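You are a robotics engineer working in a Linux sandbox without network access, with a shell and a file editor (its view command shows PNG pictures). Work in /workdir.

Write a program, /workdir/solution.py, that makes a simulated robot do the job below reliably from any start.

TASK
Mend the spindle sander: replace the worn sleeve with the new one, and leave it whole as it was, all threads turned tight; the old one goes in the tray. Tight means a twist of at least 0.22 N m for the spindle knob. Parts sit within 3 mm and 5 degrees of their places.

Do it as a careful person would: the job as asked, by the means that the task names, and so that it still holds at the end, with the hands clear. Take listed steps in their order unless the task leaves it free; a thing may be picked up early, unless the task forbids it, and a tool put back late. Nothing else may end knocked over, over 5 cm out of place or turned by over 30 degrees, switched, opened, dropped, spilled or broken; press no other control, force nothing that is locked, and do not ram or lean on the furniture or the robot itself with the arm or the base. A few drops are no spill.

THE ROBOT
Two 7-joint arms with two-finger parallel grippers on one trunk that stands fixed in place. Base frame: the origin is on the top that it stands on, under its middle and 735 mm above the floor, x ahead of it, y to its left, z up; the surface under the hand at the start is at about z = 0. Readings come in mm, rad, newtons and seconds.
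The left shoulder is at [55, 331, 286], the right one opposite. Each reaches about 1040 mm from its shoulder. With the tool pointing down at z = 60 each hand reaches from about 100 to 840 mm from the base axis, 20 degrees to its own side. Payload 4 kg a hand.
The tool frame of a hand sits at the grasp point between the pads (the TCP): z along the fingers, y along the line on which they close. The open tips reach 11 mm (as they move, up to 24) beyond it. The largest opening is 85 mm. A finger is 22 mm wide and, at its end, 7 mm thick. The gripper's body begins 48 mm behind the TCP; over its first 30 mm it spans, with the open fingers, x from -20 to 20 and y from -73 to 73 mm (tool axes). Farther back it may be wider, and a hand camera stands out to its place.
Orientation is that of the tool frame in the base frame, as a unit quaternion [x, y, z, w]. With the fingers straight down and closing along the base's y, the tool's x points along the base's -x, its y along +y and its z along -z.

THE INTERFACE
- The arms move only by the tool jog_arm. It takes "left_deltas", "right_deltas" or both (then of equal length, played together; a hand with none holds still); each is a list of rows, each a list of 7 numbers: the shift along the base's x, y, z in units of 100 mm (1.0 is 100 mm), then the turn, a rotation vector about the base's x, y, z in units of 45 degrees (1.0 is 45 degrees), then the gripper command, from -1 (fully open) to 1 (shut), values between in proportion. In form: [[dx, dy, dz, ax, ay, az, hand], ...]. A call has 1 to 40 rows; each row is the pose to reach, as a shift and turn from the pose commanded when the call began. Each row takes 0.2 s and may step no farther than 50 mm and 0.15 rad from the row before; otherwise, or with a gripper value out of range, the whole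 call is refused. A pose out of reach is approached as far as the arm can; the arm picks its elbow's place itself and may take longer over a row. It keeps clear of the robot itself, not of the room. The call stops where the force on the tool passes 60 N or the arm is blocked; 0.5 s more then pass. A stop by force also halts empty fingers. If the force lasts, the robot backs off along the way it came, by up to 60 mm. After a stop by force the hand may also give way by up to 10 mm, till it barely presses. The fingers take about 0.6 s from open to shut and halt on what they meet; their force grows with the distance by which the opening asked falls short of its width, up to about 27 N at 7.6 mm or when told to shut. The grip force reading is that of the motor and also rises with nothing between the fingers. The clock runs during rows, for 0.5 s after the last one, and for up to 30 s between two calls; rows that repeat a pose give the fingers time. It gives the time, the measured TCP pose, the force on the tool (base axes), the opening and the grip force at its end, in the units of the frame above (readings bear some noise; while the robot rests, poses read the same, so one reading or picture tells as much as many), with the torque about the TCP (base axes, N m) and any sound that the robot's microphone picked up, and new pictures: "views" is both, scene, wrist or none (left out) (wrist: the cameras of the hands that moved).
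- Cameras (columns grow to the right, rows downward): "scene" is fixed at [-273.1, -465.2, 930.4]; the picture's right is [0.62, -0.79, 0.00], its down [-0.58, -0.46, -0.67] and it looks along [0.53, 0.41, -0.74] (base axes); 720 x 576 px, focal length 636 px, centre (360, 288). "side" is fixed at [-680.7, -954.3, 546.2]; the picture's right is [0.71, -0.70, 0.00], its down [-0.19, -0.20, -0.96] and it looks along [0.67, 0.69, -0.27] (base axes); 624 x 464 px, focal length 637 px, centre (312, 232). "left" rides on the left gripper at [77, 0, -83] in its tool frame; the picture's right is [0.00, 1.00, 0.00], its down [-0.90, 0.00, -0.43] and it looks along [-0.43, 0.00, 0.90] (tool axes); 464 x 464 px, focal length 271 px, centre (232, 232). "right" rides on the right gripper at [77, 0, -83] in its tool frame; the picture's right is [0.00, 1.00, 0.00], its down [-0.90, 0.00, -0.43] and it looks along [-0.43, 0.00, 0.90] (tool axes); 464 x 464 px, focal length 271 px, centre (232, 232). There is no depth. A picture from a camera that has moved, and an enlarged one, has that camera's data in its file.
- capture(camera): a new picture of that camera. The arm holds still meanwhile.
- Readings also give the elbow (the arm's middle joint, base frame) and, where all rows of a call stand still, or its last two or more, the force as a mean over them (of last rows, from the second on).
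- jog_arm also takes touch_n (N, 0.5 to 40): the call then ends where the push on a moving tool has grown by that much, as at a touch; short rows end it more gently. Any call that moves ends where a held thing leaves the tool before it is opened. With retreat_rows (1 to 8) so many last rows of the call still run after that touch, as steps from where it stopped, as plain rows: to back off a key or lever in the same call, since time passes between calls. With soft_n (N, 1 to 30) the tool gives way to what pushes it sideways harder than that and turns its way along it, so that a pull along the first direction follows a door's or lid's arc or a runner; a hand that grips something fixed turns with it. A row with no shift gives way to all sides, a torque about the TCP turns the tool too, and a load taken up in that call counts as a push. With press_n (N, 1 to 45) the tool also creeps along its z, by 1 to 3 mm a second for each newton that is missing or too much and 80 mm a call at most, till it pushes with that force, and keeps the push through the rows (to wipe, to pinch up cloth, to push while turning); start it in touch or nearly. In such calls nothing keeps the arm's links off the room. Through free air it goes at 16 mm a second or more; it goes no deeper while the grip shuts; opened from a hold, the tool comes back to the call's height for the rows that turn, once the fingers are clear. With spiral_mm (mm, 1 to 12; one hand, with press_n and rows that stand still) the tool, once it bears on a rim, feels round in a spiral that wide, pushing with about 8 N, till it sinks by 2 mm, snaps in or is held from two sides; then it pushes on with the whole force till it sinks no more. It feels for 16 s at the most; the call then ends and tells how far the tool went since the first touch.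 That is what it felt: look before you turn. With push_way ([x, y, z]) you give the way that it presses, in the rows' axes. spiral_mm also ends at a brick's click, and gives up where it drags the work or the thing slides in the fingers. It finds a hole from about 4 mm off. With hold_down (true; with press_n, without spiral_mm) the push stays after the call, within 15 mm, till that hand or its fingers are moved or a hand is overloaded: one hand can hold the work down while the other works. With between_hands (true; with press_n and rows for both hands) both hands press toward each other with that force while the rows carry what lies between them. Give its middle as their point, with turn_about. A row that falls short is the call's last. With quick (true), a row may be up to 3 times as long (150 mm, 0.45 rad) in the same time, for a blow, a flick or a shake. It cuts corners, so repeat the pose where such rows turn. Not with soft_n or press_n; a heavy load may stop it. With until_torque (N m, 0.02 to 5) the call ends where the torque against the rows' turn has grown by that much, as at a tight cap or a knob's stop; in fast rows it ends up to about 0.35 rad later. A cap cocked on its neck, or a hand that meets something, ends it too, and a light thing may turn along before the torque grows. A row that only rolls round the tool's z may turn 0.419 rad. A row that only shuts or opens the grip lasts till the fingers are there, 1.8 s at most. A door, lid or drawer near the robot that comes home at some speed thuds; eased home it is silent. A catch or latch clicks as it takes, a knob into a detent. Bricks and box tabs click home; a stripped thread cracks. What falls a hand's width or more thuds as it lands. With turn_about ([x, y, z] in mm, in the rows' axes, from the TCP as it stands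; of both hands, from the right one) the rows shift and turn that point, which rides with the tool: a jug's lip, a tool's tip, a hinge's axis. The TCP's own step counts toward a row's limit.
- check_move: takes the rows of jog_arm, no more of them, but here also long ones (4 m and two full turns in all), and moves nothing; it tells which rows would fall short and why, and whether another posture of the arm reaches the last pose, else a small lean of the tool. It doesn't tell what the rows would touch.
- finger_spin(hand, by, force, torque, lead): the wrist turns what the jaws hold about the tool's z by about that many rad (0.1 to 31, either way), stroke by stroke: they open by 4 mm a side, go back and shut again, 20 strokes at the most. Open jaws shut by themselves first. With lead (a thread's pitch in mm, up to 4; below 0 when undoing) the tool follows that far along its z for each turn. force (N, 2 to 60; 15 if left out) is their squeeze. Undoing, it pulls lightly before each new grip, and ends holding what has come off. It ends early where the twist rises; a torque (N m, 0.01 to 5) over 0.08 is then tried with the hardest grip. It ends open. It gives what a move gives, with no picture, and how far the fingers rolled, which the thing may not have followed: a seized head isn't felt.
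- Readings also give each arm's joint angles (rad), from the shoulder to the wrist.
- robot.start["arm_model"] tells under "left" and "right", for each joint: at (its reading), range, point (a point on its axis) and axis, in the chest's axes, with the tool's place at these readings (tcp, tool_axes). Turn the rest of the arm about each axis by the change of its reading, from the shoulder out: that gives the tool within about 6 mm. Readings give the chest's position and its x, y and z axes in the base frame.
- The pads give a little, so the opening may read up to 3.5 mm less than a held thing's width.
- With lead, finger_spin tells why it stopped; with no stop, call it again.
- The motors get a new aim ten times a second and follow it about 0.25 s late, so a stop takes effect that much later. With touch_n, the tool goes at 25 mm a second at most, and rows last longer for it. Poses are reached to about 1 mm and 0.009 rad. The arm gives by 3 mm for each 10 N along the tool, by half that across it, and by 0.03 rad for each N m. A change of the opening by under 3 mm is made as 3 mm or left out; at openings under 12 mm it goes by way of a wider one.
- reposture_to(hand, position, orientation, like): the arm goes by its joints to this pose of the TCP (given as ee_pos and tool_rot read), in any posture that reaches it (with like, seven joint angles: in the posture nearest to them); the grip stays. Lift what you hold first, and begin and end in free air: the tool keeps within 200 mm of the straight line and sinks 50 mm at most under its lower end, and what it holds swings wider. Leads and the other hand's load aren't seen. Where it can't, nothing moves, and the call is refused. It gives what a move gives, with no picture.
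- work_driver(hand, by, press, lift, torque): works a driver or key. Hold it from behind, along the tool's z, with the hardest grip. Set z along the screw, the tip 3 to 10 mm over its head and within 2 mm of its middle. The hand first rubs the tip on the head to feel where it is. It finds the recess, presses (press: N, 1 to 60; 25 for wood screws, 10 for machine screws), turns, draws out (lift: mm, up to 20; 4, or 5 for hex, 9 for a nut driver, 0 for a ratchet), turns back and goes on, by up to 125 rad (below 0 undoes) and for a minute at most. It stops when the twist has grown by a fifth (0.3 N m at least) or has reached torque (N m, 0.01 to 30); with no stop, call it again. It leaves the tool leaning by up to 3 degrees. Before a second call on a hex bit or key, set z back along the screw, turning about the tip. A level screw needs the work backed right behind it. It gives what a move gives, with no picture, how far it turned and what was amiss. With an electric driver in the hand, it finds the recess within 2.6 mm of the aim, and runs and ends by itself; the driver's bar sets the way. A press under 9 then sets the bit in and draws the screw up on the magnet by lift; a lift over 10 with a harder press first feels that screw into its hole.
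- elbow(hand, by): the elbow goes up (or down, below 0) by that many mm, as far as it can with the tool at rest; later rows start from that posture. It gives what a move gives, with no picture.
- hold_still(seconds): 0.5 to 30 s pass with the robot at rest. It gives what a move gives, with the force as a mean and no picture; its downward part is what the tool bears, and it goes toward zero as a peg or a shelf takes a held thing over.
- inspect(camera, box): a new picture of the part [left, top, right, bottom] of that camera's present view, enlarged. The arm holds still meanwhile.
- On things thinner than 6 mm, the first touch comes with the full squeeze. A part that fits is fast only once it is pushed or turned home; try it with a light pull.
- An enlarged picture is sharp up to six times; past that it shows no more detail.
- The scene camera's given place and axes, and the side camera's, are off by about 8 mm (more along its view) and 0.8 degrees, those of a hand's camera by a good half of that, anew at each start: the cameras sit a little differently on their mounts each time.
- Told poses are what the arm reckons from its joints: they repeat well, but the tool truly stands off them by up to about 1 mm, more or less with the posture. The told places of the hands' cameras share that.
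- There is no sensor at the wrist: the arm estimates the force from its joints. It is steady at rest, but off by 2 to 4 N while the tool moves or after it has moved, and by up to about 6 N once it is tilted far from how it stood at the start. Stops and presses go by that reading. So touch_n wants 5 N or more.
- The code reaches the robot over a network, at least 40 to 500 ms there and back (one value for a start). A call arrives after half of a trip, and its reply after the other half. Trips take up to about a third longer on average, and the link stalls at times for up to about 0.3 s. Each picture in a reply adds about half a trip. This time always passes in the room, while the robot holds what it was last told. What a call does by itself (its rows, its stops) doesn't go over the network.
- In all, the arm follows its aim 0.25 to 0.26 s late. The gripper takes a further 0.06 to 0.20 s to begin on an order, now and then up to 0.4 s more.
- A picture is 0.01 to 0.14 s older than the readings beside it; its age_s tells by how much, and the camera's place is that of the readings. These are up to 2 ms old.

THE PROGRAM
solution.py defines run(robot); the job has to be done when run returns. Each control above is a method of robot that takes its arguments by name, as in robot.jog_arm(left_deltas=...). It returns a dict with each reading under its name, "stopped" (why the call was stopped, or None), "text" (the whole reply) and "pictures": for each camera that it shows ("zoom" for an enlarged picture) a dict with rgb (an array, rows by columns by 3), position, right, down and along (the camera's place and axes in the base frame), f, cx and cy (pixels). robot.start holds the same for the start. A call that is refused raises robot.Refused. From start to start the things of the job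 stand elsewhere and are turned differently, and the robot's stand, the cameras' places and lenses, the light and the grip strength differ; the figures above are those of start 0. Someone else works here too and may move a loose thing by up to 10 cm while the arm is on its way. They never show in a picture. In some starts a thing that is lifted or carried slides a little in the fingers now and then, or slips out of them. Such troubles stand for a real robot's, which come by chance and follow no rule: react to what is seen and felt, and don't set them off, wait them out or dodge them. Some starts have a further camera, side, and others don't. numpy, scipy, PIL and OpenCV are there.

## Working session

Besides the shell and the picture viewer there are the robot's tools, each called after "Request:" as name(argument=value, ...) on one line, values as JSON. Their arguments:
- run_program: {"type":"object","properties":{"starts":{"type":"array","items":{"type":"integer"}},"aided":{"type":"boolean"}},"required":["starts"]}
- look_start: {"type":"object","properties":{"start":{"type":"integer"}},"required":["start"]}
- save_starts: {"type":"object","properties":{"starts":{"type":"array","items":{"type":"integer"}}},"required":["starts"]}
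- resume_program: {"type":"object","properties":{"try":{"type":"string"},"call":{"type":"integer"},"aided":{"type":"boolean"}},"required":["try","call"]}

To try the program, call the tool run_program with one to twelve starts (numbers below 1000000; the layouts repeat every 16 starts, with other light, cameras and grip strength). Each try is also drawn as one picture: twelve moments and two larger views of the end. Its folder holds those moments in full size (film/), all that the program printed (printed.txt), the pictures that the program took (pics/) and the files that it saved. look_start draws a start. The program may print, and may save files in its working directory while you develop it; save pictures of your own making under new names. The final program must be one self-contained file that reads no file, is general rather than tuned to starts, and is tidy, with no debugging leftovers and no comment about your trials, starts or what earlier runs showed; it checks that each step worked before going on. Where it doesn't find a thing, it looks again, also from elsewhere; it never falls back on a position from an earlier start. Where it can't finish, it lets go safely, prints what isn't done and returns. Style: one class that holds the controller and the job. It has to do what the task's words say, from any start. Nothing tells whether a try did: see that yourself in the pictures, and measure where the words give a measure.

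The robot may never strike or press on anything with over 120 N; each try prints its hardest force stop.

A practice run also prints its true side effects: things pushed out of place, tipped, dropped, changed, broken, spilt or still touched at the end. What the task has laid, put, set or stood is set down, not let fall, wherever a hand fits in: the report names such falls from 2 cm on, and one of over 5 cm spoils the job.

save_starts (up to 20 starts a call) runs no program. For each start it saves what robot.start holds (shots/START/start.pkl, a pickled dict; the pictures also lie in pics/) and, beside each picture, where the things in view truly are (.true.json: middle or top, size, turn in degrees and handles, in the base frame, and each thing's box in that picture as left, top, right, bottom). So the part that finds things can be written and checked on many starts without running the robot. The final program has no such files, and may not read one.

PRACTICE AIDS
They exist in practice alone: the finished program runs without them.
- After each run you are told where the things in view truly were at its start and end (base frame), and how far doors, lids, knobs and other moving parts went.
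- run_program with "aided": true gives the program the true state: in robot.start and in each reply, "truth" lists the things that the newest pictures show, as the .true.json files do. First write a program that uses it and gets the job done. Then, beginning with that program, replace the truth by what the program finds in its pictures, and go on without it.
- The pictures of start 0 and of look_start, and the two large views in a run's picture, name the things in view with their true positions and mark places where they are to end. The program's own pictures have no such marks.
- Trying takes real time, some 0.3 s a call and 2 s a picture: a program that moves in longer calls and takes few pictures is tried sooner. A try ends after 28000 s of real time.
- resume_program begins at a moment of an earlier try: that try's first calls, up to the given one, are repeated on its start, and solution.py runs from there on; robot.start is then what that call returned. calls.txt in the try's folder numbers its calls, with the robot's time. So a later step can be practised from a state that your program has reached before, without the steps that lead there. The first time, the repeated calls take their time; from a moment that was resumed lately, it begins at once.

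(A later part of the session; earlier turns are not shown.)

```bash
cd /workdir/dev; cat motion.py
```

```text
class SanderMender:
    """Changes the sanding sleeve with the right hand, guided by that hand's camera.

    A step that goes amiss but can be tried again raises InterruptedError; one that can't, RuntimeError.
    """

    def __init__(self, robot):
        self.robot = robot
        self.reading = robot.start
        self.aim = {hand: self.tool(hand) for hand in ("left", "right")}
        self.opening = {hand: 85.0 for hand in self.aim}
        camera = robot.start["pictures"]["right"]
        axes = np.c_[camera["right"], camera["down"], camera["along"]]
        self.mount = np.linalg.inv(self.tool()) @ frame(camera["position"], axes=Rotation.from_matrix(axes).as_matrix())
        self.place = {}
        self.fitted = {"guard", "knob", "collar", "washer", "worn sleeve"}
        self.held = None
        self.in_hand = None

    # ------------------------------------------------------------------ the arms

    def tool(self, hand="right"):
        return frame(self.reading[hand + "_ee_pos"], axes=Rotation.from_quat(self.reading[hand + "_tool_rot"]).as_matrix())

    def kinematics(self, hand, angles):
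        """The tool's pose, and each joint's point and axis, at these joint angles."""
        model = self.robot.start["arm_model"][hand]
        chain = frame(self.robot.start["chest position"], axes=np.transpose(self.robot.start["chest axes"]))
        points, axes = [], []
        for point, axis, change in zip(np.array(model["point"]), np.array(model["axis"]), np.subtract(angles, model["at"])):
            points.append(mapped(chain, point))
            axes.append(chain[:3, :3] @ axis)
            link = np.eye(4)
            link[:3, :3] = rotation(axis * change)
            link[:3, 3] = point - link[:3, :3] @ point
            chain = chain @ link
        return chain @ frame(model["tcp"], axes=np.transpose(model["tool_axes"])), np.array(points), np.array(axes)

    def follow(self, hand, path):
        """The joint angles and joint points that the arm will take along the path; None if it can't."""
        low, high = np.transpose(self.robot.start["arm_model"][hand]["range"])
        angles = np.array(self.reading[hand + "_joint angles"], float)
        low, high = np.minimum(low + JOINT_MARGIN, angles - 0.02), np.maximum(high - JOINT_MARGIN, angles + 0.02)
        pose, points, axes = self.kinematics(hand, angles)
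        postures, joints = [], []
        for goal in path:
            for _ in range(4):
                miss = np.r_[(goal[:3, 3] - pose[:3, 3]) / 1000, turn_between(pose, goal)]
                if np.abs(miss).max() < 0.002:
                    break
                jacobian = np.hstack([np.cross(axes, pose[:3, 3] - points) / 1000, axes]).T
                angles = angles + jacobian.T @ np.linalg.solve(jacobian @ jacobian.T + 1e-5 * np.eye(6), miss)
                pose, points, axes = self.kinematics(hand, angles)
            else:
                return None
            if np.any(angles < low) or np.any(angles > high):
                return None
            postures.append(angles)
            joints.append(points)
        return np.array(postures), np.array(joints)

    def obstacles(self, hand="right", skip=()):
        other = "left" if hand == "right" else "right"
        points = self.kinematics(other, self.reading[other + "_joint angles"])[1]
        solids = STAND + [rod(60, points[a], points[b]) for a, b in ((0, 1), (1, 3), (3, 5), (5, 6))]
        solids += placed(self.tool(other), [block(-60, 100, -75, 75, -170, 24)])
        for name, pose in self.place.items():
            if name not in skip:
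                solids += placed(pose, THINGS[name]["solids"])
        return solids

    def hand_points(self, opening=None, load=True):
        if opening is None:
            opening = THINGS[self.held]["grip"][1] + 2 if self.held else self.reading["right_width"]
        solids = hand_solids(opening)
        if self.held and load:
            solids += placed(self.in_hand, THINGS[self.held]["solids"])
        return skin(solids, 16)

    @staticmethod
    def gaps(points, solids):
        """For each set of points its least distance from the solids, up to ROOMY."""
        gap = np.full(len(points), ROOMY)
        middle = points.mean(1)
        spread = np.linalg.norm(points - middle[:, None], axis=-1).max(1)
        for solid in solids:
            near = distance(solid, middle) - spread < gap
            if near.any():
                gap[near] = np.minimum(gap[near], distance(solid, points[near]).min(1))
        return gap

    def arm_gap(self, joints, solids):
        share = np.linspace(0, 1, 8)[:, None, None]
        links = [joints[:, a] + share * (joints[:, b] - joints[:, a]) for a, b in ((2, 3), (3, 5), (5, 6))]
        points = np.concatenate(links).reshape(-1, 3)
        return min(distance(solid, points).min() for solid in solids) - LINK_RADIUS

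    @staticmethod
    def line(start, end, step=30.0, long_way=False):
        """Poses on the straight way from start to end; the roll round the vertical may go the long way."""
        swings, yaws = [], []
        for pose in (start, end):
            axis = np.cross(UP, -pose[:3, 2])
            swings.append(axis / np.sinc(np.arccos(np.clip(-pose[2, 2], -1, 1)) / np.pi))
            yaws.append(heading(rotation(-swings[-1]) @ pose[:3, :3] @ DOWN))
        roll = (yaws[1] - yaws[0] + 180) % 360 - 180
        roll -= np.copysign(360, roll) * long_way
        shift, swing = end[:3, 3] - start[:3, 3], swings[1] - swings[0]
        count = int(max(np.linalg.norm(shift) / step, np.hypot(np.linalg.norm(swing), np.radians(roll)) / ROW_TURN)) + 1
        return [frame(start[:3, 3] + shift * s, axes=rotation(swings[0] + swing * s) @ rotation(UP * np.radians(yaws[0] + roll * s)) @ DOWN)
                for s in np.arange(1, count + 1) / count]

    def rows(self, path, hand):
        """As many of the poses as one call can take, as its rows."""
        aim, grip = self.aim[hand], float(np.clip(1 - 2 * self.opening[hand] / 85, -1, 1))
        rows, last, before = [], np.zeros(3), aim
        for pose in path[:40]:
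            turn = turn_between(aim, pose)
            turn = min(turn, turn * (1 - 2 * np.pi / max(np.linalg.norm(turn), 1e-6)), key=lambda t: np.linalg.norm(t - last))
            if rows and np.linalg.norm(turn - last) > np.linalg.norm(turn_between(before, pose)) + 0.01:
                break
            rows.append([*((pose[:3, 3] - aim[:3, 3]) / 100).tolist(), *(turn / (np.pi / 4)).tolist(), grip])
            last, before = turn, pose
        return rows

    def play(self, path, hand="right", bound=False, **options):
        """Moves along the path and tells whether it was stopped. Bound is a hand that bears on something."""
        while path:
            rows = self.rows(path, hand)
            self.reading = self.robot.jog_arm(**{hand + "_deltas": rows}, **options)
            stopped = self.reading["stopped"] or "out of reach" in self.reading["text"]
            self.aim[hand] = path[len(rows) - 1] if bound and not stopped else self.tool(hand)
            path = [] if stopped else path[len(rows):]
        if self.held and self.reading["right_width"] < THINGS[self.held]["grip"][1] / 2:
            name, self.held = self.held, None
            self.last_seen = (self.tool() @ self.in_hand)[:3, 3]
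            raise InterruptedError(f"the {name} left the fingers")
        return bool(stopped)

    def set_opening(self, opening, bound=False):
        self.opening["right"] = opening
        self.play([self.aim["right"]] * 2, bound=bound)

    def route(self, goal, hand="right", opening=None, then=()):
        """A clear path to the goal, straight or over the top of things, from which 'then' can follow; or None."""
        start, solids, points = self.aim[hand], self.obstacles(hand), self.hand_points(opening)
        step = 25.0 if self.held else 38.0

        def gap(path):
            return self.gaps(np.array([mapped(pose, points) for pose in path]), solids).min()

        def ways(long_way):
            straight = self.line(start, goal, step, long_way)
            if gap(straight) >= ROOMY * 0.8:
                yield straight
            for vias in ([], [frame((220, 20, 0), -100, DOWN)]):
                for height in max(start[2, 3], goal[2, 3]) + np.array([0, 15, 35, 60, 90, 130, 180, 240, 300]):
                    tops = [shifted(pose, UP * (height - pose[2, 3])) for pose in [start] + vias + [goal]]
                    cross = self.line(tops[0], tops[1], step, long_way)
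                    cross += self.line(tops[1], tops[2], step) if vias else []
                    rise, sink = self.line(start, tops[0], step), self.line(tops[-1], goal, step)
                    if gap(cross) >= min(MARGIN, ends[1] - 1) and gap(rise) > min(ends[0] - 1, 3) and gap(sink) > 3:
                        rise, sink = rise + rise[-1:], cross[-1:] + sink
                        yield rise * bool(height > start[2, 3] + 2) + cross + sink * bool(height > goal[2, 3] + 2)
                        break

        ends = gap([start]), max(gap([goal]), MARGIN / 2)
        for path in itertools.chain(ways(False), ways(True)):
            track = self.follow(hand, path + list(then))
            if track is None or self.arm_gap(track[1], solids) < min(5, self.arm_gap(track[1][:1], solids)):
                continue
            paced = []
            moves = np.abs(np.diff(track[0], axis=0, prepend=[self.reading[hand + "_joint angles"]])).max(1)
            for before, pose, move in zip([start] + path, path, moves):
                length = np.linalg.norm(pose[:3, 3] - before[:3, 3]) + 1e-3
                paced += self.line(before, pose, length * ROW_JOINT / move) if move > ROW_JOINT else [pose]
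            return paced
        return None

    def raise_elbow(self, hand="right", allowed=0.0):
        """Swings the elbow back to the top when it has strayed sideways by more than allowed."""
        points = self.kinematics(hand, self.reading[hand + "_joint angles"])[1]
        sideways = np.cross(points[5] - points[1], UP)
        if abs((points[3] - points[1]) @ sideways) > (25 + allowed) * np.linalg.norm(sideways):
            self.reading = self.robot.elbow(hand=hand, by=300)
            self.aim[hand] = self.tool(hand)

    def travel(self, goals, hand="right", opening=None, drop=0.0):
        """Goes to the first of the goals that can be reached, with room to sink by drop from it, and returns it."""
        if hand == "right":
            self.raise_elbow(allowed=90)
        for goal in goals[:24]:
            then = self.line(goal, shifted(goal, -UP * drop)) if drop else []
            path = self.route(goal, hand, opening, then)
            if path is None:
                continue
            if opening is not None:
                self.opening[hand] = opening
            if self.play(path + path[-1:], hand):
                raise InterruptedError("the arm was stopped on its way")
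            return goal
        raise InterruptedError("no clear way was found")

    def nudge(self, goal):
        self.play(self.line(self.aim["right"], goal, 15) + [goal])

    def rise(self, height):
        aim = self.aim["right"]
        self.play(self.line(aim, shifted(aim, UP * height), 12))

    def sink(self, goal, careful=(), touch=7.0):
        """Feels its way straight down to the goal, slowly near the careful heights. Tells whether it touched."""
        height, path = self.aim["right"][2, 3], []
        while height > goal[2, 3]:
            slow = any(-5 < height - mark < 9 for mark in careful)
            height = max(height - (2 if slow else 5), goal[2, 3])
            path.append(shifted(goal, UP * (height - goal[2, 3])))
        return self.play(path or [goal], touch_n=touch)

    def ranked(self, options, opening=None, skip=(), load=False):
        """The tool poses of (cost, pose) options at which the hand has room, the best first."""
        points, solids = self.hand_points(opening, load), self.obstacles(skip=skip)
        poses = np.array([pose for _, pose in options])
        clouds = points @ poses[:, :3, :3].transpose(0, 2, 1) + poses[:, None, :3, 3]
        stretch = np.linalg.norm(poses[:, :3, 3] - WRIST * poses[:, :3, 2] - SHOULDER, axis=1)
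        fits = (self.gaps(clouds + 3 * UP, solids) > 2.5) & (stretch > STRETCH[0]) & (stretch < STRETCH[1])
        room = self.gaps(clouds + ROOMY * 0.8 * UP, solids) + self.gaps(clouds + 10 * UP, solids)
        costs = np.array([cost for cost, _ in options]) - 2 * room + np.maximum(STRETCH[0] + 30 - stretch, 0)
        return [poses[i] for i in np.argsort(costs) if fits[i]]
```

```bash
cd /workdir/dev; cat vision.py job.py
```

```text
    # ------------------------------------------------------------------ seeing

    def look(self):
        picture = self.robot.capture(camera="right")["pictures"]["right"]
        rgb = picture["rgb"].astype(np.float32) / 255
        red, green, blue = np.log(cv2.GaussianBlur(rgb, (0, 0), 1.0) + 0.016).transpose(2, 0, 1)
        return {"image": cv2.GaussianBlur(np.sqrt(rgb), (0, 0), 0.7), "colour": np.dstack([red - green, blue - green, green]),
                "f": picture["f"], "centre": np.array([picture["cx"], picture["cy"]]) - 0.5,
                "tool": self.tool(), "opening": self.reading["right_width"]}

    def prepared(self, name, view):
        """The view, with how well each pixel has the thing's colour and with the solids that may hide it."""
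        solids = hand_solids(view["opening"] - 1)[:7]
        if self.held not in (None, name):
            solids += placed(self.in_hand, THINGS[self.held]["solids"])
        low, high = np.array(COLOURS[name], np.float32)
        likeness = 1 - (np.maximum(low - view["colour"], view["colour"] - high) / COLOUR_FRINGE).max(-1).clip(0, 1)
        return {**view, "likeness": likeness, "camera": view["tool"] @ self.mount,
                "screens": placed(view["tool"], solids) + self.obstacles(skip=[name])}

    @staticmethod
    def outline(thing, pose, view):
        """Those of the thing's edge samples that the view would show, and how many are turned its way."""
        rows, eye = thing["edges"], view["camera"][:3, 3]
        first, second = ((rows[:, 2:] * (local(pose, eye) - rows[:, :1])).sum(-1) > 0).T
        rows = rows[(first != second) | (first & ((rows[:, 2] * rows[:, 3]).sum(1) < 0.7))]
        rows = rows[~hidden(thing["solids"], rows[:, 0], local(pose, eye), -1.2)]
        points = mapped(pose, rows[:, 0])
        return rows[in_picture(view, project(view, view["camera"], points)) & ~hidden(view["screens"], points, eye)], len(rows)

    def slide(self, thing, pose, views, shifts, step):
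        """The (score, pose) at the one of the shifts where the thing's outline lies best on edges of its colour."""
        scores, count = np.zeros(len(shifts)), 0.0
        for view in views:
            rows, facing = self.outline(thing, pose, view)
            count += 0.75 * len(rows) + 0.25 * facing
            if len(rows):
                rows = carried(pose, rows)
                span = max(2.0, 0.7 * step * view["f"] / np.linalg.norm(pose[:3, 3] - view["camera"][:3, 3]))
                across = trace(view, view["camera"], rows)[2] * span
                pixels = project(view, view["camera"], rows[:, 0] + shifts[:, None])
                contrast = np.linalg.norm(sample(view["image"], pixels + across) - sample(view["image"], pixels - across), axis=-1)
                colour = sample(view["likeness"], pixels - 1.3 * across) - 0.5 * sample(view["likeness"], pixels + 1.3 * across)
                scores += (np.minimum(contrast / CLEAR_EDGE, 1) * (0.5 + 0.5 * colour.clip(0, 1))).sum(1)
        return scores.max() / count, shifted(pose, shifts[np.argmax(scores)])

    def align(self, thing, pose, views, spread, reaches, axes=np.eye(3)):
        """Fits the pose to the edges in the views. The spread tells how far it may be off: three shifts (mm) and
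        three turns (degrees) in the given axes, and with six more the camera's mount as well.
        Returns the pose, the mount and the share of the outline that lies on edges."""
        free, pivot = np.flatnonzero(spread), mapped(pose, thing["edges"][:, 0].mean(0))
        weight, state = 1 / np.array(spread, float)[free] ** 2, np.zeros(len(free))

        def arranged(values):
            change = np.zeros(12)
            change[free] = values
            return (shifted(turned(pose, axes @ np.radians(change[3:6]), pivot), axes @ change[:3]),
                    self.mount @ frame(change[6:9], axes=rotation(np.radians(change[9:]))))

        def misses(values):
            now, mount = arranged(values)
            return np.concatenate([((project(view, view["tool"] @ mount, mapped(now, points)) - found) * across).sum(1)
                                   for view, points, found, across in matches])

        for reach in reaches:
            (now, mount), matches, count = arranged(state), [], 0.0
            for view in views:
                view = {**view, "camera": view["tool"] @ mount}
                rows, facing = self.outline(thing, now, view)
                count += 0.85 * len(rows) + 0.15 * facing
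                pixels, along, across = trace(view, view["camera"], carried(now, rows))
                found, clear = nearest_edges(view, pixels, along, across, reach)
                matches.append((view, rows[clear, 0], found[clear], across[clear]))
            for _ in range(3):
                miss = misses(state)
                slopes = np.array([(misses(state + nudge) - miss) / 1e-3 for nudge in 1e-3 * np.eye(len(free))])
                trust = slopes / (1 + (4 * miss / reach) ** 2)
                state = state - np.linalg.solve(trust @ slopes.T + np.diag(weight), trust @ miss + weight * state)
        return (*arranged(state), np.count_nonzero(np.abs(misses(state)) < 0.9) / count)

    def best_fit(self, name, views, seeds, reach, spread, axes=np.eye(3)):
        """Slides the seed poses along the first two of the free axes and refines the best. Returns (score, pose)."""
        thing, fits, span = THINGS[name], [], np.linspace(-reach, reach, 13)
        shifts = lattice(span, span) @ axes.T[np.argsort(spread[:3])[1:]]
        tries = sorted((self.slide(thing, seed, views, shifts, reach / 6) for seed in seeds), key=lambda fit: -fit[0])
        for _, pose in tries[:5]:
            pose, _, share = self.align(thing, pose, views, spread, (3 + reach // 6, 4, 3, 2), axes)
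            fits.append((np.sqrt(share * self.slide(thing, pose, views, np.zeros((1, 3)), 0)[0]), pose))
        return max(fits, key=lambda fit: fit[0], default=(0.0, None))

    def patches(self, name, views, heights, count):
        """The points over the bench at which edges of the thing's colour crowd, the most crowded first."""
        xs, ys = np.arange(-120.0, 520, 6), np.arange(-560.0, 660, 6)
        points = lattice(xs, ys, [0])
        points[:, 2] = heights(points)
        total, seen = np.zeros(len(points)), np.zeros(len(points))
        for view in views:
            slope = sum(np.abs(cv2.Sobel(view["image"], -1, *order)).sum(-1) for order in ((1, 0), (0, 1))) / 8
            marks = cv2.GaussianBlur(view["likeness"] * np.minimum(slope / CLEAR_EDGE * 2, 1), (0, 0), 2)
            pixels = project(view, view["camera"], points)
            shown = in_picture(view, pixels)
            shown[shown] = ~hidden(view["screens"], points[shown], view["camera"][:3, 3], 2.0)
            total, seen = total + shown * sample(marks, pixels), seen + shown
        size = THINGS[name]["size"] / 6
        crowd = cv2.GaussianBlur((total / (seen + 0.5)).reshape(len(xs), -1), (0, 0), size / 3)
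        peaks = np.flatnonzero((crowd == cv2.dilate(crowd, np.ones((int(size / 2) | 3,) * 2))) & (crowd > 0.005))
        return points[peaks[np.argsort(-crowd.ravel()[peaks])][:count]]

    @staticmethod
    def rests(name, upright=False):
        """The ways the thing can lie with its middle over the origin, at every heading that looks different."""
        thing, poses = THINGS[name], []
        for spin, tip in RESTS.get(name, [(0, 0)])[:1 if upright else None]:
            lying = frame(axes=rotation((0, np.radians(tip), 0))) @ frame(yaw=spin)
            points = mapped(lying, thing["edges"][:, 0])
            lying = shifted(lying, -(points.min(0) + points.max(0) * (1, 1, 0)) / (2, 2, 1))
            period = thing["period"] if tip % 180 == 0 else 360 if thing["period"] else 180
            poses += [frame(yaw=yaw) @ lying for yaw in np.arange(0, period or 1, min(20, 1300 / thing["size"]))]
        return poses

    def find(self, name, views, upright=False, floor=None):
        """Looks for the thing all over the views; it stands on the bench's things or at the floor's height."""
        views, thing, rests = [self.prepared(name, view) for view in views], THINGS[name], self.rests(name, upright)
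        support = self.support if floor is None else lambda points: floor
        lift = thing["height"] / 2 if upright else min(thing["height"] / 2, 30)
        spots = self.patches(name, views, lambda points: support(points) + lift, int(np.clip(500 / len(rests), 3, 50)))
        seeds = [shifted(rest, spot - UP * lift) for spot in spots for rest in rests]
        return self.best_fit(name, views, seeds, 8 + 0.3 * thing["size"], (9, 9, 0, 0, 0, 9 * bool(thing["period"] or not upright)))

    # ------------------------------------------------------------------ handling

    def seat(self, name):
        return self.place["sander"] @ frame(THINGS[name]["seat"])

    def roll_cost(self, pose):
        """Rolls near the middle of the wrist's range are the cheapest."""
        yaw = heading(pose[:3, :3] @ DOWN) - heading(self.place["sander"])
        return abs((yaw + 90 + 180) % 360 - 180) / 12

    def grasps(self, name, leans=None):
        """The (cost, tool pose) of the ways to take a standing thing."""
        height = THINGS[name]["grip"][0]
        yaws = {"guard": [0], "knob": range(0, 360, 36)}.get(name, range(0, 360, 15))
        leans = leans or ((0, 15, -15, 28, -28) if "sleeve" in name else (0,))
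        options = []
        for yaw in yaws:
            for lean in leans:
                pose = self.place[name] @ frame(UP * height, yaw, DOWN @ rotation((0, np.radians(lean), 0)))
                options.append((abs(lean) + self.roll_cost(pose), pose))
        return options

    def reach_for(self, name):
        """Brings the open fingers round the thing."""
        opening = THINGS[name]["grip"][1] + PLAY
        for _ in range(5):
            if name not in self.place:
                self.search(name)
            before = self.place[name]
            hover = THINGS[name]["height"] - THINGS[name]["grip"][0] + 50
            if name in self.fitted:
                hover = max(hover, SPINDLE_TOP + 45 - before[2, 3] - THINGS[name]["grip"][0])
            options = self.grasps(name)
            if name == "worn sleeve":
                options = self.toward_tray(options)
            goals = [shifted(pose, UP * hover) for pose in self.ranked(options, opening, skip=[name])]
            grasp = shifted(self.travel(goals, opening=opening, drop=hover), -UP * hover)
            if name == "knob":
                self.raise_elbow(allowed=10)
            if not self.confirm(name):
                continue
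            grasp = self.place[name] @ np.linalg.inv(before) @ grasp
            if np.linalg.norm(self.place[name][:3, 3] - before[:3, 3]) > 8:
                continue
            self.nudge(shifted(grasp, UP * hover))
            if not self.sink(grasp) and self.between_fingers(name):
                return
            self.rise(grasp[2, 3] + hover - self.aim["right"][2, 3])
        raise InterruptedError(f"the fingers didn't get round the {name}")

    def close_on(self, name):
        self.set_opening(0, bound=True)
        if abs(self.reading["right_width"] - THINGS[name]["grip"][1]) > 4:
            raise InterruptedError(f"the fingers didn't close on the {name}")

    def take(self, name):
        self.reach_for(name)
        fitted = name in self.fitted
        if fitted and name == "knob":
            self.unscrew()
        else:
            self.close_on(name)
        pose = self.place.pop(name)
        self.held, self.in_hand = name, np.linalg.inv(self.tool()) @ pose
        self.in_hand[1, 3] = 0.0
        self.fitted.discard(name)
        clear = (PIN_TOP if name == "guard" else SPINDLE_TOP) if fitted else pose[2, 3] + 10
        self.rise(clear + 15 - pose[2, 3])

    def carry_over(self, options, hover):
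        """Brings the held thing over the first of the (cost, pose) places that the hand can serve."""
        self.gauge()
        grip = np.linalg.inv(self.in_hand)
        goals = self.ranked([(cost + self.roll_cost(pose @ grip), pose @ grip) for cost, pose in options])
        goal = self.travel([shifted(pose, UP * hover) for pose in goals], drop=hover + 3)
        return shifted(goal, -UP * hover) @ self.in_hand

    def lower_onto(self, target, entry=None):
        """Lowers the held thing toward the target pose until it touches. Tells how far above it that was."""
        self.gauge()
        goal = target @ np.linalg.inv(self.in_hand)
        self.nudge(shifted(goal, UP * (self.aim["right"][2, 3] - goal[2, 3])))
        careful = [goal[2, 3]] + ([] if entry is None else [goal[2, 3] + entry - target[2, 3]])
        self.sink(shifted(goal, -8 * UP), careful)
        return self.tool()[2, 3] - goal[2, 3]

    def let_go(self, target):
        name, self.held = self.held, None
        self.place[name] = target
        self.set_opening(THINGS[name]["grip"][1] + PLAY, bound=True)
        top = max(target[2, 3] + THINGS[name]["height"], SPINDLE_TOP * (name in self.fitted))
        self.rise(top + 50 - self.aim["right"][2, 3])

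    def support(self, points):
        """The height of what lies under these points."""
        height = np.where(np.abs(local(self.place["sander"], points)[..., :2]).max(-1) < PLATE, PLATE_TOP, 0.0)
        if "tray" in self.place:
            inside = (np.abs(local(self.place["tray"], points)[..., :2]) < (69, 54)).all(-1)
            height = np.where(inside, TRAY_FLOOR, height)
        return height

    def free_spots(self, name):
        """The (cost, pose) of places where the thing can wait out of the way."""
        sander, radius = self.place["sander"], THINGS[name]["radius"]
        grid = np.stack(np.meshgrid(np.arange(-120, 200, 15.0), np.arange(-255, 260, 15.0), [0]), -1).reshape(-1, 3)
        inset = PLATE - np.abs(grid[:, :2]).max(1)
        on_plate = (inset > radius + 12) & (name in ("knob", "collar"))
        spots = mapped(sander, grid[on_plate | (inset < -radius - 16)])
        spots[:, 2] = self.support(spots)
        spots = spots[np.linalg.norm((spots - SHOULDER)[:, :2], axis=1) > STRETCH[0]]
        solids = self.obstacles(skip=["sander"]) + placed(sander, THINGS["sander"]["solids"][1:5] + THINGS["sander"]["solids"][6:])
        gap = np.min([np.minimum(distance(solid, spots + 20 * UP), distance(solid, spots + 110 * UP)) for solid in solids], 0) - radius
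        costs = 0.3 * np.linalg.norm((spots - sander[:3, 3])[:, :2], axis=1) + 3 * np.maximum(45 - gap, 0)
        busy = [self.place[other][:3, 3] for other in ("new sleeve", "tray") if other in self.place and other not in self.fitted]
        busy += [sander[:3, 3]] * (name == "guard")
        options = []
        for spot, cost in zip(spots[gap > 12], costs[gap > 12]):
            for yaw in (0, -45, -90, -135) if name == "guard" else [0]:
                pose = frame(spot, heading(sander) + yaw)
                ends = mapped(pose, [(0, 0, 0), (-66, 0, 0)] if name == "guard" else [(0, 0, 0)])
                near = [np.linalg.norm((ends - point)[:, :2], axis=1).min() for point in busy]
                options.append((cost + np.maximum((175 if name == "guard" else 115) - np.array(near), 0).sum(), pose))
        options = sorted(options, key=lambda option: option[0])[:120 if name == "guard" else 25]
        return options if name == "guard" else self.any_way_round(options, 45)

    @staticmethod
    def any_way_round(options, step):
        return [(cost, pose @ frame(yaw=yaw)) for cost, pose in options for yaw in range(0, 360, step)]

    def set_aside(self, name):
        target = self.carry_over(self.free_spots(name), 25)
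        if abs(self.lower_onto(target)) > 4:
            raise InterruptedError(f"the {name} didn't come to rest")
        self.let_go(target)
        self.confirm(name)

    def tray_spots(self):
        spots = [(x, y, TRAY_FLOOR) for x in (-34, 0, 34) for y in (-20, 0, 20)]
        return [(np.linalg.norm(mapped(self.place["tray"], spot) - SHOULDER) / 10 + np.hypot(*spot[:2]) / 4,
                 self.place["tray"] @ frame(spot)) for spot in spots]

    def toward_tray(self, options):
        """Favours the grasps that lean so as to let the arm reach out to the tray."""
        outward = (self.place["tray"][:3, 3] - SHOULDER) * (1, 1, 0)
        far = np.linalg.norm(outward)
        wanted = np.clip((far - 500) / 310, 0, 0.48) * outward / far
        return [(self.roll_cost(pose) + 200 * np.linalg.norm(pose[:2, 2] - wanted[:2]), pose) for _, pose in options]

    def put_in_tray(self, name):
        for _ in range(4):
            if "tray" not in self.place:
                self.search("tray")
            tray = self.place["tray"]
            target = self.carry_over(self.any_way_round(self.tray_spots(), 15), 50)
            if self.confirm("tray") and np.linalg.norm(self.place["tray"][:3, 3] - tray[:3, 3]) < 6:
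                if abs(self.lower_onto(target, entry=35)) < 3.5:
                    self.let_go(target)
                    return
                self.rise(50)
        raise InterruptedError("the worn sleeve didn't come to rest in the tray")

    def fit(self, name):
        """Puts the held thing on the spindle or, the guard, on its pins."""
        seat = self.seat(name)
        clear = PIN_TOP if name == "guard" else SPINDLE_TOP
        entry = DRUM_TOP if "sleeve" in name else clear
        options = [(0, seat)] if name == "guard" else self.any_way_round([(0, seat)], 15)
        if name == "knob":
            return self.screw_on()
        target = self.carry_over(options, clear + 15 - seat[2, 3])
        for miss in OFFSETS:
            short = self.lower_onto(shifted(target, (*miss, 0)), entry)
            if abs(short) < 2.5:
                self.fitted.add(name)
                self.let_go(target)
                return
            self.rise(entry + 8 - target[2, 3] - short)
        raise InterruptedError(f"the {name} didn't go on")

    # ------------------------------------------------------------------ the knob

    def turn_path(self, start, degrees, rate, lead=0.0):
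        """Poses that turn the tool round the spindle, rising by lead for each turn to the left."""
        upright = start[2, 2] < -0.99998
        count = int(np.radians(abs(degrees)) / (rate if upright else min(rate, ROW_TURN))) + 1
        return [shifted(turned(start, UP * np.radians(angle), self.place["sander"][:3, 3]), UP * lead * angle / 360)
                for angle in degrees * np.arange(count + 1) / count]

    def free_turn(self, way):
        """How far the wrist can roll that way from here, in whole steps of the knob's lobes."""
        for degrees in range(288, 0, -36):
            track = self.follow("right", self.turn_path(self.aim["right"], way * degrees, 0.3))
            if track is not None and self.arm_gap(track[1], self.obstacles()) > 15:
                return way * degrees
        return 0

    def regrip(self, way):
        """Opens, rolls back against the way of the work (with none, to mid range) and takes the knob anew."""
        if self.opening["right"] == 0:
            self.set_opening(THINGS["knob"]["grip"][1] + PLAY, bound=True)
        knob = self.place["knob"]
        lobes = (heading(self.aim["right"][:3, :3] @ DOWN) - heading(knob) + 18) % 36 - 18
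        start = frame(knob[:3, 3] + UP * THINGS["knob"]["grip"][0], heading(self.aim["right"][:3, :3] @ DOWN) - lobes, DOWN)
        self.play(self.line(self.aim["right"], start))
        self.aim["right"] = self.tool()
        back = self.free_turn(-way) if way else 36 * round((self.free_turn(1) + self.free_turn(-1)) / 72)
        path = self.turn_path(start, back, ROLL_RATE)
        if self.play(path + path[-1:], bound=True):
            raise InterruptedError("the wrist was stopped")
        self.close_on("knob")

    def stroke(self, way, rate=ROLL_RATE, **options):
        """Turns the gripped knob as far as the wrist goes. Tells whether it was stopped."""
        start, degrees = self.aim["right"], self.free_turn(way)
        stopped = self.play(self.turn_path(start, degrees, rate, PITCH), bound=True, **options)
        if stopped:
            degrees = way * ((way * (heading(self.tool()) - heading(start)) + 20) % 360 - 20)
        self.place["knob"] = shifted(self.place["knob"], UP * PITCH * degrees / 360) @ frame(yaw=degrees)
        return stopped

    def on_thread(self):
        """Tries the gripped knob with a light pull."""
        start, height = self.aim["right"], self.tool()[2, 3]
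        self.play([shifted(start, 3 * UP)] * 2, bound=True)
        if self.tool()[2, 3] - height > 1.8:
            self.place["knob"] = shifted(self.place["knob"], UP * (self.tool()[2, 3] - height))
            return False
        self.play([start], bound=True)
        return True

    def unscrew(self):
        for _ in range(12):
            self.regrip(1)
            if self.stroke(1):
                raise InterruptedError("the knob was stopped")
            if not self.on_thread():
                return
        raise RuntimeError("the knob doesn't come off")

    def screw_on(self):
        top = shifted(self.seat("knob"), UP * (SPINDLE_TOP - 1 - self.seat("knob")[2, 3]))
        grip = np.linalg.inv(self.in_hand)
        options = self.any_way_round([(0, top)], 15)
        options = [(abs((heading((pose @ grip)[:3, :3] @ DOWN) + 180) % 360 - 180), pose) for _, pose in options]
        target = self.carry_over(options, 16)
        for miss in OFFSETS:
            if abs(self.lower_onto(shifted(target, (*miss, 0)))) < 2.5:
                self.place["knob"] = target
                self.play([shifted(self.aim["right"], -1.5 * UP)], bound=True)
                start = self.aim["right"]
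                self.stroke(-1)
                self.play([shifted(self.aim["right"], 1.5 * UP)], bound=True)
                if self.on_thread():
                    break
                del self.place["knob"]
            self.rise(10)
            self.travel([shifted(target @ np.linalg.inv(self.in_hand), 16 * UP)])
        else:
            raise InterruptedError("the knob didn't take the thread")
        self.held = None
        self.fitted.add("knob")
        self.run_down()

    def run_down(self):
        seat = self.seat("knob")
        for _ in range(14):
            left = self.place["knob"][2, 3] - seat[2, 3]
            self.regrip(-1)
            stopped = self.stroke(-1, ROLL_RATE / 2 if left < 2 else ROLL_RATE, until_torque=0.3)
            if stopped and self.place["knob"][2, 3] - seat[2, 3] < 1.2:
                break
        else:
            raise RuntimeError("the knob doesn't run down to its seat")
        self.regrip(0)
        stops = 0
        for _ in range(8):
            self.reading = self.robot.finger_spin(hand="right", by=1.2, force=20, lead=PITCH, torque=TIGHT)
            self.aim["right"], self.opening["right"] = self.tool(), self.reading["right_width"]
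            stops = stops + 1 if "torque asked" in (self.reading["stopped"] or "") else 0
            if stops == 2:
                self.place["knob"] = seat
                self.rise(45)
                return
        raise RuntimeError("the knob doesn't come tight")

    # ------------------------------------------------------------------ the job

    def move(self, name, put):
        """Takes the thing and puts it somewhere, beginning anew when that goes amiss."""
        for _ in range(6):
            try:
                if self.held != name:
                    self.take(name)
                return put(name)
            except InterruptedError as error:
                trouble = error
                self.recover(name)
        raise RuntimeError(trouble)

    def recover(self, name):
        if not self.held:
            self.set_opening(THINGS[name]["grip"][1] + PLAY)
        self.rise(40)
        self.raise_elbow()

    def park_left(self):
        spots = [(250, 600, 450), (300, 580, 430), (280, 520, 450), (250, 480, 430)]
        self.travel([frame(spot, yaw, DOWN) for spot in spots for yaw in (0, 40, -40, 80, -80, 180)], "left")

    def run(self):
        steps = [(name, self.set_aside) for name in ("guard", "knob", "collar", "washer")]
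        steps += [("worn sleeve", self.put_in_tray)]
        steps += [(name, self.fit) for name in ("new sleeve", "washer", "collar", "knob", "guard")]
        self.survey()
        for name, put in steps:
            self.move(name, put)
        self.rise(80)


def run(robot):
    SanderMender(robot).run()
```

```bash
cd /workdir/dev; cat truthdev.py mock.py rec.py rp.py r1.py
```

```text
import pickle, functools, traceback
np.set_printoptions(precision=1, suppress=True, linewidth=200)
_log = open('log.txt', 'w')
def log(*a): print(*a, file=_log, flush=True)
NAMES = {'spindle guard': 'guard', 'spindle knob': 'knob', 'brass collar': 'collar', 'drum washer': 'washer', 'worn sleeve': 'worn sleeve',
         'new sleeve': 'new sleeve', 'tray': 'tray', 'leaflet': 'leaflet'}
class Spy:
    """Logs the robot's calls."""
    def __init__(s, robot):
        s.r = robot; s.start = robot.start; s.Refused = robot.Refused; s.truth = {}; s.n = 0; s.up(s.start)
    def up(s, r):
        for t in r.get('truth') or []:
            if t['name'] in NAMES: s.truth[NAMES[t['name']]] = t
    def __getattr__(s, k):
        f = getattr(s.r, k)
        def g(**kw):
            r = f(**kw); s.n += 1; s.up(r)
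            if 'right_ee_pos' in r:
                h = 'left' if 'left_deltas' in kw or kw.get('hand') == 'left' else 'right'
                R = Rotation.from_quat(r[h + '_tool_rot']).as_matrix()
                extra = [l.replace("the force on the tool changed by as much as was asked; the commanded pose now lies on the row's line, as far along as the tool got", "TOUCH")[:200]
                         for l in r['text'].split('\n') if not l.startswith(('left_', 'right_', 'time', 'chest', 'hardest', 'stops so')) and 'joints allow' not in l]
                log(f"  {s.n} {k[:3]}{len(kw.get(h+'_deltas', []))} t={r['time']} p={r[h+'_ee_pos']} y={heading(R@DOWN):.0f} l={np.degrees(np.arccos(-R[2,2]*.9999999)):.1f} F={r[h+'_wrist_force']} Tz={r[h+'_ft_torque'][2]} w={r[h+'_width']} el={np.round(r[h+'_elbow']).astype(int)} q7={r[h+'_joint angles'][6]:.2f}", *extra)
            return r
        return g
def truth_pose(n, t):
    yaw = t['yaw'] + 90; c = np.array(t['centre'], float)
    p = frame((c[0], c[1], t['foot_top_z'][0]), yaw)
    return p @ frame((PINS - 32, 0, 0)) if n == 'guard' else p
class Aided(SanderMender):
    def snap(s, tag):
        r = s.robot.capture(camera='right'); c = r['pictures']['right']
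        s.records.append(dict(tag=tag, n=s.robot.n, tool=s.tool(), width=s.reading['right_width'], rgb=cv2.imencode('.png', c['rgb'])[1], f=c['f'], cx=c['cx'], cy=c['cy'],
                              held=s.held, in_hand=s.in_hand, place=dict(s.place), fitted=set(s.fitted), truth={NAMES[t['name']]: t for t in r['truth'] if t['name'] in NAMES}, mount=s.mount,
                              left=(s.reading['left_joint angles'], s.reading['left_ee_pos'], s.reading['left_tool_rot'])))
        return s.records[-1]['truth']
    def survey(s):
        s.travel([frame((260, 50, 400), 0, DOWN)]); s.snap('survey')
        T = s.robot.truth
        k = T.get('knob') or T.get('washer') or T['worn sleeve']
        s.place['sander'] = frame((*k['centre'][:2], 0), k['yaw'] + 90)
        for n in s.fitted: s.place[n] = s.seat(n)
        for n in ('tray', 'leaflet'):
            if n in T: s.place[n] = truth_pose(n, T[n])
        S = s.place['sander']; s.park_left()
        for p, yaw in (((20, 40, 300), -90), ((-20, -110, 330), -150), ((-10, 0, 290), -180), ((0, 0, 300), -255), ((10, 120, 340), -150), ((60, 0, 300), 0)):
            try: s.travel([S @ frame(p, yaw, DOWN)]); s.snap('survey')
            except InterruptedError as e: log('survey', p, e)
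        for n in ('tray', 'leaflet', 'new sleeve'):
            if n in T: s.place[n] = truth_pose(n, T[n])
    def search(s, name):
        s.snap('search ' + name); s.robot.capture(camera='scene')
        try:
            s.travel([s.place['sander'] @ frame((0, 0, 330), y, DOWN) for y in (-90, -150)]); s.snap('search ' + name)
        except InterruptedError: pass
        t = s.robot.truth[name]; log('SEARCH', name, t)
        if t['tilt'] > 8 and not (t['tilt'] > 172 and name != 'knob'):
            for d, y in (((0, 0), -90), ((40, 0), -170), ((0, 0), -20)):
                try: s.travel([frame((t['centre'][0] + d[0], t['centre'][1] + d[1], z), y, DOWN) for z in (170, 220, 280)]); s.snap('fallen ' + name)
                except InterruptedError: pass
            raise RuntimeError('fallen ' + name)
        s.place[name] = truth_pose(name, t)
        if name in THINGS and 'seat' in THINGS[name] and np.linalg.norm((s.place[name] - s.seat(name))[:2, 3]) < 4: s.fitted.add(name)
    def confirm(s, name):
        T = s.snap('confirm ' + name)
        if name not in T:
            log('NOT SEEN', name); del s.place[name]; return False
        p = truth_pose(name, T[name]); d = p[:3, 3] - s.place[name][:3, 3]
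        if T[name]['tilt'] > 8 and not (T[name]['tilt'] > 172 and name != 'knob'):
            del s.place[name]; return False
        if np.linalg.norm(d) > 2.5: log('MOVED', name, d, T[name])
        if name in s.fitted and name != 'knob': return True
        if name in s.fitted: p[:2, 3] = s.place[name][:2, 3]
        if name in ('knob', 'guard', 'tray') or np.linalg.norm(d) > 1:
            if name not in ('knob', 'guard', 'tray'): p[:3, :3] = s.place[name][:3, :3]
            s.place[name] = p
        return True
    def between_fingers(s, name):
        T = s.snap('between ' + name)
        if name in T and np.linalg.norm(truth_pose(name, T[name])[:3, 3] - s.place[name][:3, 3]) > 3:
            log('MOVED LATE', name, T[name]); return False
        return True
    def gauge(s):
        T = s.snap('gauge ' + s.held); t = T.get(s.held)
        if t:
            c = local(s.tool(), t['centre']); e = mapped(s.in_hand, (32 - PINS if s.held == 'guard' else 0, 0, THINGS[s.held]['height'] / 2))
            if np.linalg.norm(c - e) > 2.2 or t['tilt'] > 1:
                log('SLID', s.held, c - e, t)
                s.in_hand = shifted(s.in_hand, (c - e) * (1, 0, 1))
def traced(name):
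    f = getattr(Aided, name)
    def g(s, *a, **k):
        log(name.upper(), *[x for x in a if isinstance(x, str)])
        try: return f(s, *a, **k)
        except InterruptedError as e: log('INTERRUPTED in', name, e); raise
    setattr(Aided, name, g)
for _n in ('take', 'set_aside', 'put_in_tray', 'fit', 'unscrew', 'run_down', 'recover', 'survey'): traced(_n)
def run(robot):
    m = Aided(Spy(robot)); m.records = []
    try: m.run(); log('DONE'); m.snap('end')
    except Exception as e: log(traceback.format_exc()); log('FAILED', repr(e))
    pickle.dump(m.records, open('records.pkl', 'wb'))
"""Kinematic stand-in for the robot, to try the planner offline."""
import sys,pickle,json,time,os,numpy as np
sys.path.insert(0,'/workdir'); os.makedirs('/tmp/mock',exist_ok=True); os.chdir('/tmp/mock')
import solution as S
from solution import *
class Mock:
    Refused=ValueError
    def __init__(s,n):
        s.start=pickle.load(open(f'/workdir/shots/{n}/start.pkl','rb')); s.T={}
        for cam in s.start['pictures']:
            for t in json.load(open(f'/workdir/shots/{n}/pics/000_{cam}.true.json'))['things']: s.T[t['name']]=t
        s.start['truth']=list(s.T.values()); s.r=dict(s.start); s.k=SanderMender(s); s.cmd=dict(s.k.aim); s.t=0; s.turn=0; s.qs=[]
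    def capture(s,camera):
        return dict(pictures=s.start['pictures'],truth=[])
    def finger_spin(s,**k):
        s.r=dict(s.r); s.r['stopped']='the torque asked for'; return s.r
    def elbow(s,hand,by):
        q=np.array(s.r[hand+'_joint angles'],float); goal=s.k.kinematics(hand,q)[0]; lo,hi=np.transpose(s.start['arm_model'][hand]['range'])
        for i in range(600):
            T,P,A=s.k.kinematics(hand,q); J=np.hstack([np.cross(A,T[:3,3]-P)/1000,A]).T
            n=np.linalg.svd(J)[2][-1]; g=np.cross(A[:3],P[3]-P[:3])[:,2]@n[:3]
            if abs(g)<3: break
            q2=q+0.01*np.sign(g)*n+np.linalg.pinv(J)@np.r_[(goal-T)[:3,3]/1000,turn_between(T,goal)]
            if (q2<lo).any() or (q2>hi).any(): break
            q=q2
        s.r=dict(s.r); s.r[hand+'_joint angles']=q; s.r[hand+'_elbow']=P[3]; s.t+=2.5; s.r['text']='ELBOW'; s.ne=getattr(s,'ne',0)+1
        return s.r
    def jog_arm(s,**kw):
        h='left' if 'left_deltas' in kw else 'right'; rows=np.array(kw[h+'_deltas']); assert len(rows)<=40
        a=s.cmd[h]; path=[frame(a[:3,3]+r[:3]*100,axes=rotation(r[3:6]*np.pi/4)@a[:3,:3]) for r in rows]; stop=None; m=s.m
        for p,q in zip([a]+path,path):
            v=turn_between(p,q); roll=np.linalg.norm(np.cross(v,q[:3,2]))<0.005
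            assert np.linalg.norm((q-p)[:3,3])<50 and np.linalg.norm(v)<(0.419 if roll else 0.15),(v,rows)
        if 'touch_n' in kw and m.held:
            f=sys._getframe()
            while f.f_code.co_name!='lower_onto': f=f.f_back
            z=f.f_locals['goal'][2,3]
            for i,p in enumerate(path):
                if p[2,3]<=z: path=path[:i]+[shifted(p,UP*(z-p[2,3]))]; stop='touch'; break
        if 'until_torque' in kw and m.place['knob'][2,3]<135: path=path[:len(path)//2]; stop='torque'
        s.k.reading=s.r; jm=S.JOINT_MARGIN; S.JOINT_MARGIN=jm*0; tr=s.k.follow(h,path); S.JOINT_MARGIN=jm
        assert tr is not None
        r=s.r=dict(s.r); s.cmd[h]=p=path[-1]; s.t+=0.2*len(path)+0.8; s.qs+=list(tr[1][:,3]) if h=='right' else []
        f=sys._getframe(); names=[]
        while f: names.append(f.f_code.co_name); f=f.f_back
        pos=p[:3,3].copy()
        if 'on_thread' in names and rows[0,2]>0 and (m.place['knob'][2,3]<142.5 or m.held): pos[2]-=3
        r.update({h+'_ee_pos':np.round(pos,1).tolist(),h+'_tool_rot':Rotation.from_matrix(p[:3,:3]).as_quat(),h+'_joint angles':tr[0][-1],h+'_elbow':tr[1][-1,3],'stopped':stop,'text':'','time':round(s.t,1),'truth':[]})
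        w=(1-rows[-1,6])*42.5
        if w<1:
            if 'close_on' in names:
                f=sys._getframe()
                while f.f_code.co_name!='close_on': f=f.f_back
                w=THINGS[f.f_locals['name']]['grip'][1]
            else: w=r[h+'_width']
        r[h+'_width']=round(w,1)
        return r
class Dry(Aided):
    def snap(s,tag): return {}
    def confirm(s,n): return True
if __name__=='__main__':
    for n in map(int,sys.argv[1:]):
        t0=time.time(); r=Mock(n); m=r.m=Dry(Spy(r)); S.log('=== start',n)
        parks={}
        lg=m.let_go
        def let_go(t,lg=lg):
            if m.held not in m.fitted: parks[m.held]=np.r_[local(m.place['sander'],t[:3,3])[:2],heading(t)].round().astype(int).tolist()
            lg(t)
        m.let_go=let_go
        try: m.run(); res='ok'
        except Exception as e: res=repr(e); S.log(traceback.format_exc())
        el=local(m.place['sander'],np.array(r.qs)) if 'sander' in m.place else np.zeros((1,3))
        print(n,res,round(r.t),'s',m.robot.n,'calls',getattr(r,'ne',0),'elb cpu',round(time.time()-t0,1),'elbow u',el[:,0].min().round(),el[:,0].max().round(),parks,flush=True)
import pickle,sys,cv2,numpy as np
def load(run): return pickle.load(open(f'/workdir/runs/{run}/records.pkl','rb'))
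def rgb(r): return cv2.imdecode(r['rgb'],1)
def sheet(ims,cols,out='/workdir/pics/a.png',size=None):
    if size: ims=[cv2.resize(i,(size,size),interpolation=cv2.INTER_AREA) for i in ims]
    ims=list(ims)+[np.zeros_like(ims[0])]*(-len(ims)%cols)
    cv2.imwrite(out,np.vstack([np.hstack(ims[i:i+cols]) for i in range(0,len(ims),cols)])[:,:,::-1])
def label(im,t):
    im=im.copy(); cv2.putText(im,t,(4,18),0,0.6,(0,0,0),3); cv2.putText(im,t,(4,18),0,0.6,(0,255,255),1); return im
if __name__=='__main__':
    R=load(sys.argv[1]); a,b=int(sys.argv[2]),int(sys.argv[3]); print(len(R))
    sheet([label(rgb(r),f"{i} {r['tag']}") for i,r in list(enumerate(R))[a:b]],int(sys.argv[4]),size=int(sys.argv[5]))
"""Replay of recorded pictures through the perception code."""
import sys,pickle,time,rec
exec(''.join(open(f'/workdir/dev/{n}.py').read() for n in('geo','shapes','consts','motion','vision','job')))
np.set_printoptions(precision=2,suppress=True,linewidth=200)
STARTS=(20,21,22,23,24,25,26,27,28,29,30)
def truth_pose(n,t):
    c=np.array(t['centre'],float); p=frame((c[0],c[1],t['foot_top_z'][0]),t['yaw']+90*(n!='knob'))
    return p@frame((PINS-32,0,0)) if n=='guard' else p
class Rob:
    def __init__(s,n): s.start=pickle.load(open(f'/workdir/shots/{n}/start.pkl','rb'))
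    def capture(s,camera): return dict(pictures=dict(right=dict(rgb=rec.rgb(s.r),f=s.r['f'],cx=s.r['cx'],cy=s.r['cy'])))
def mender(n): return SanderMender(Rob(n))
def at(m,r,state=True):
    m.robot.r=r; d=m.reading=dict(m.reading); d['right_ee_pos']=r['tool'][:3,3]; d['right_tool_rot']=Rotation.from_matrix(r['tool'][:3,:3]).as_quat(); d['right_width']=r['width']
    d['left_joint angles'],d['left_ee_pos'],d['left_tool_rot']=r['left']
    if state:
        m.place=dict(r['place']); m.held=r['held']; m.in_hand=r['in_hand']; m.fitted=set(r['fitted'])
        if 'guard' in m.place: m.place['guard']=m.place['guard']@frame((-2,0,0))
        if m.held=='guard': m.in_hand=m.in_hand@frame((-2,0,0))
    v=m.look(); v['rgb']=rec.rgb(r); return v
def diff(n,p,q):
    per=THINGS[n].get('period',360); y=heading(np.linalg.inv(q)@p)
    return np.r_[(p-q)[:3,3],(y+per/2)%per-per/2 if per else 0]
def draw(m,name,pose,v,sc=1,thing=None,im=None,col=(0,255,0)):
    v=m.prepared(name,v); rows=m.outline(thing or THINGS[name],pose,v)[0]
    if im is None: im=cv2.resize(v['rgb'],None,fx=sc,fy=sc,interpolation=cv2.INTER_CUBIC)
    for p in project(v,v['camera'],mapped(pose,rows[:,0])): cv2.circle(im,tuple(int(q) for q in np.round(((p+0.5)*sc-0.5)*8)),6,col,-1,cv2.LINE_AA,3)
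    return im
from rp import *
out={}
for s in STARTS:
    R=rec.load(f'018_start{s}'); m=mender(s); t0=time.time()
    rs=[r for r in R if r['tag']=='survey']; T={}
    for r in R[:8]: T.update(r['truth'])
    V=[at(m,rs[0],False)]; sc,g=m.find('guard',V,True,PLATE_TOP); t1=time.time()
    S=g@np.linalg.inv(frame(THINGS['guard']['seat'])); S0=rs[1]['place']['sander']; line=f"{s} guard {sc:.2f} {diff('guard',S,S0)} {t1-t0:.1f}s"
    M0=m.mount
    for r in rs[1:]:
        V.append(at(m,r,False)); m.mount=M0 if 0 else m.mount
        S,m.mount,sh=m.align(WHOLE,S,[m.prepared('guard',v) for v in V],(9,9,0,0,0,3,5,5,5,.5,.5,.5),(14,10,6,3,2))
    print(line,'cal',f'{sh:.2f}',diff('guard',S,S0),(np.linalg.inv(M0)@m.mount)[:3,3],f'{time.time()-t1:.1f}s'); out[s]=(m.mount,S)
    m.place['sander']=S
    for n in m.fitted: m.place[n]=m.seat(n)
    for n in('tray','new sleeve'):
        t1=time.time(); sc,p=m.find(n,V,True); print('    ',n,f'{sc:.2f}',diff(n,p,truth_pose(n,T[n])),f'{time.time()-t1:.1f}s',end='')
    print()
pickle.dump(out,open('cal2.pkl','wb'))
```

View /workdir/start0/pics/000_scene.png

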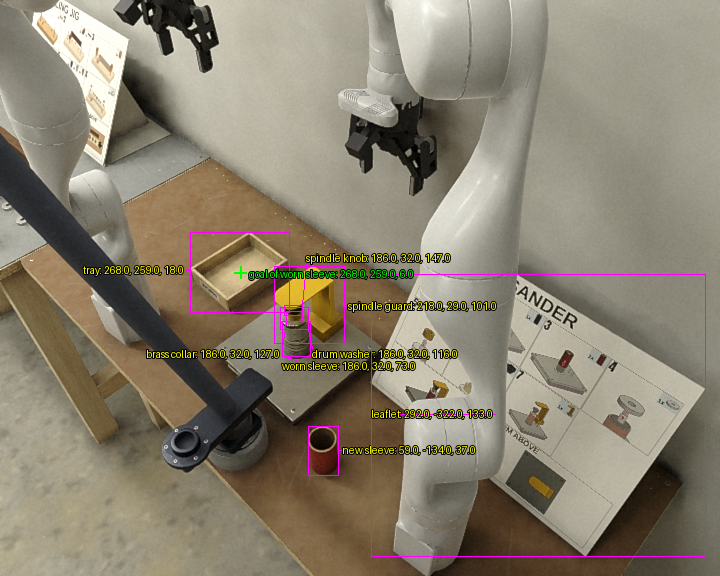

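```bash
cd /workdir; python3 dev/rec.py 018_start21 0 48 8 232; nproc; free -g
```

```text
76
2
               total        used        free      shared  buff/cache   available
Mem:               3           0           3           0           0           3
Swap:              0           0           0
```

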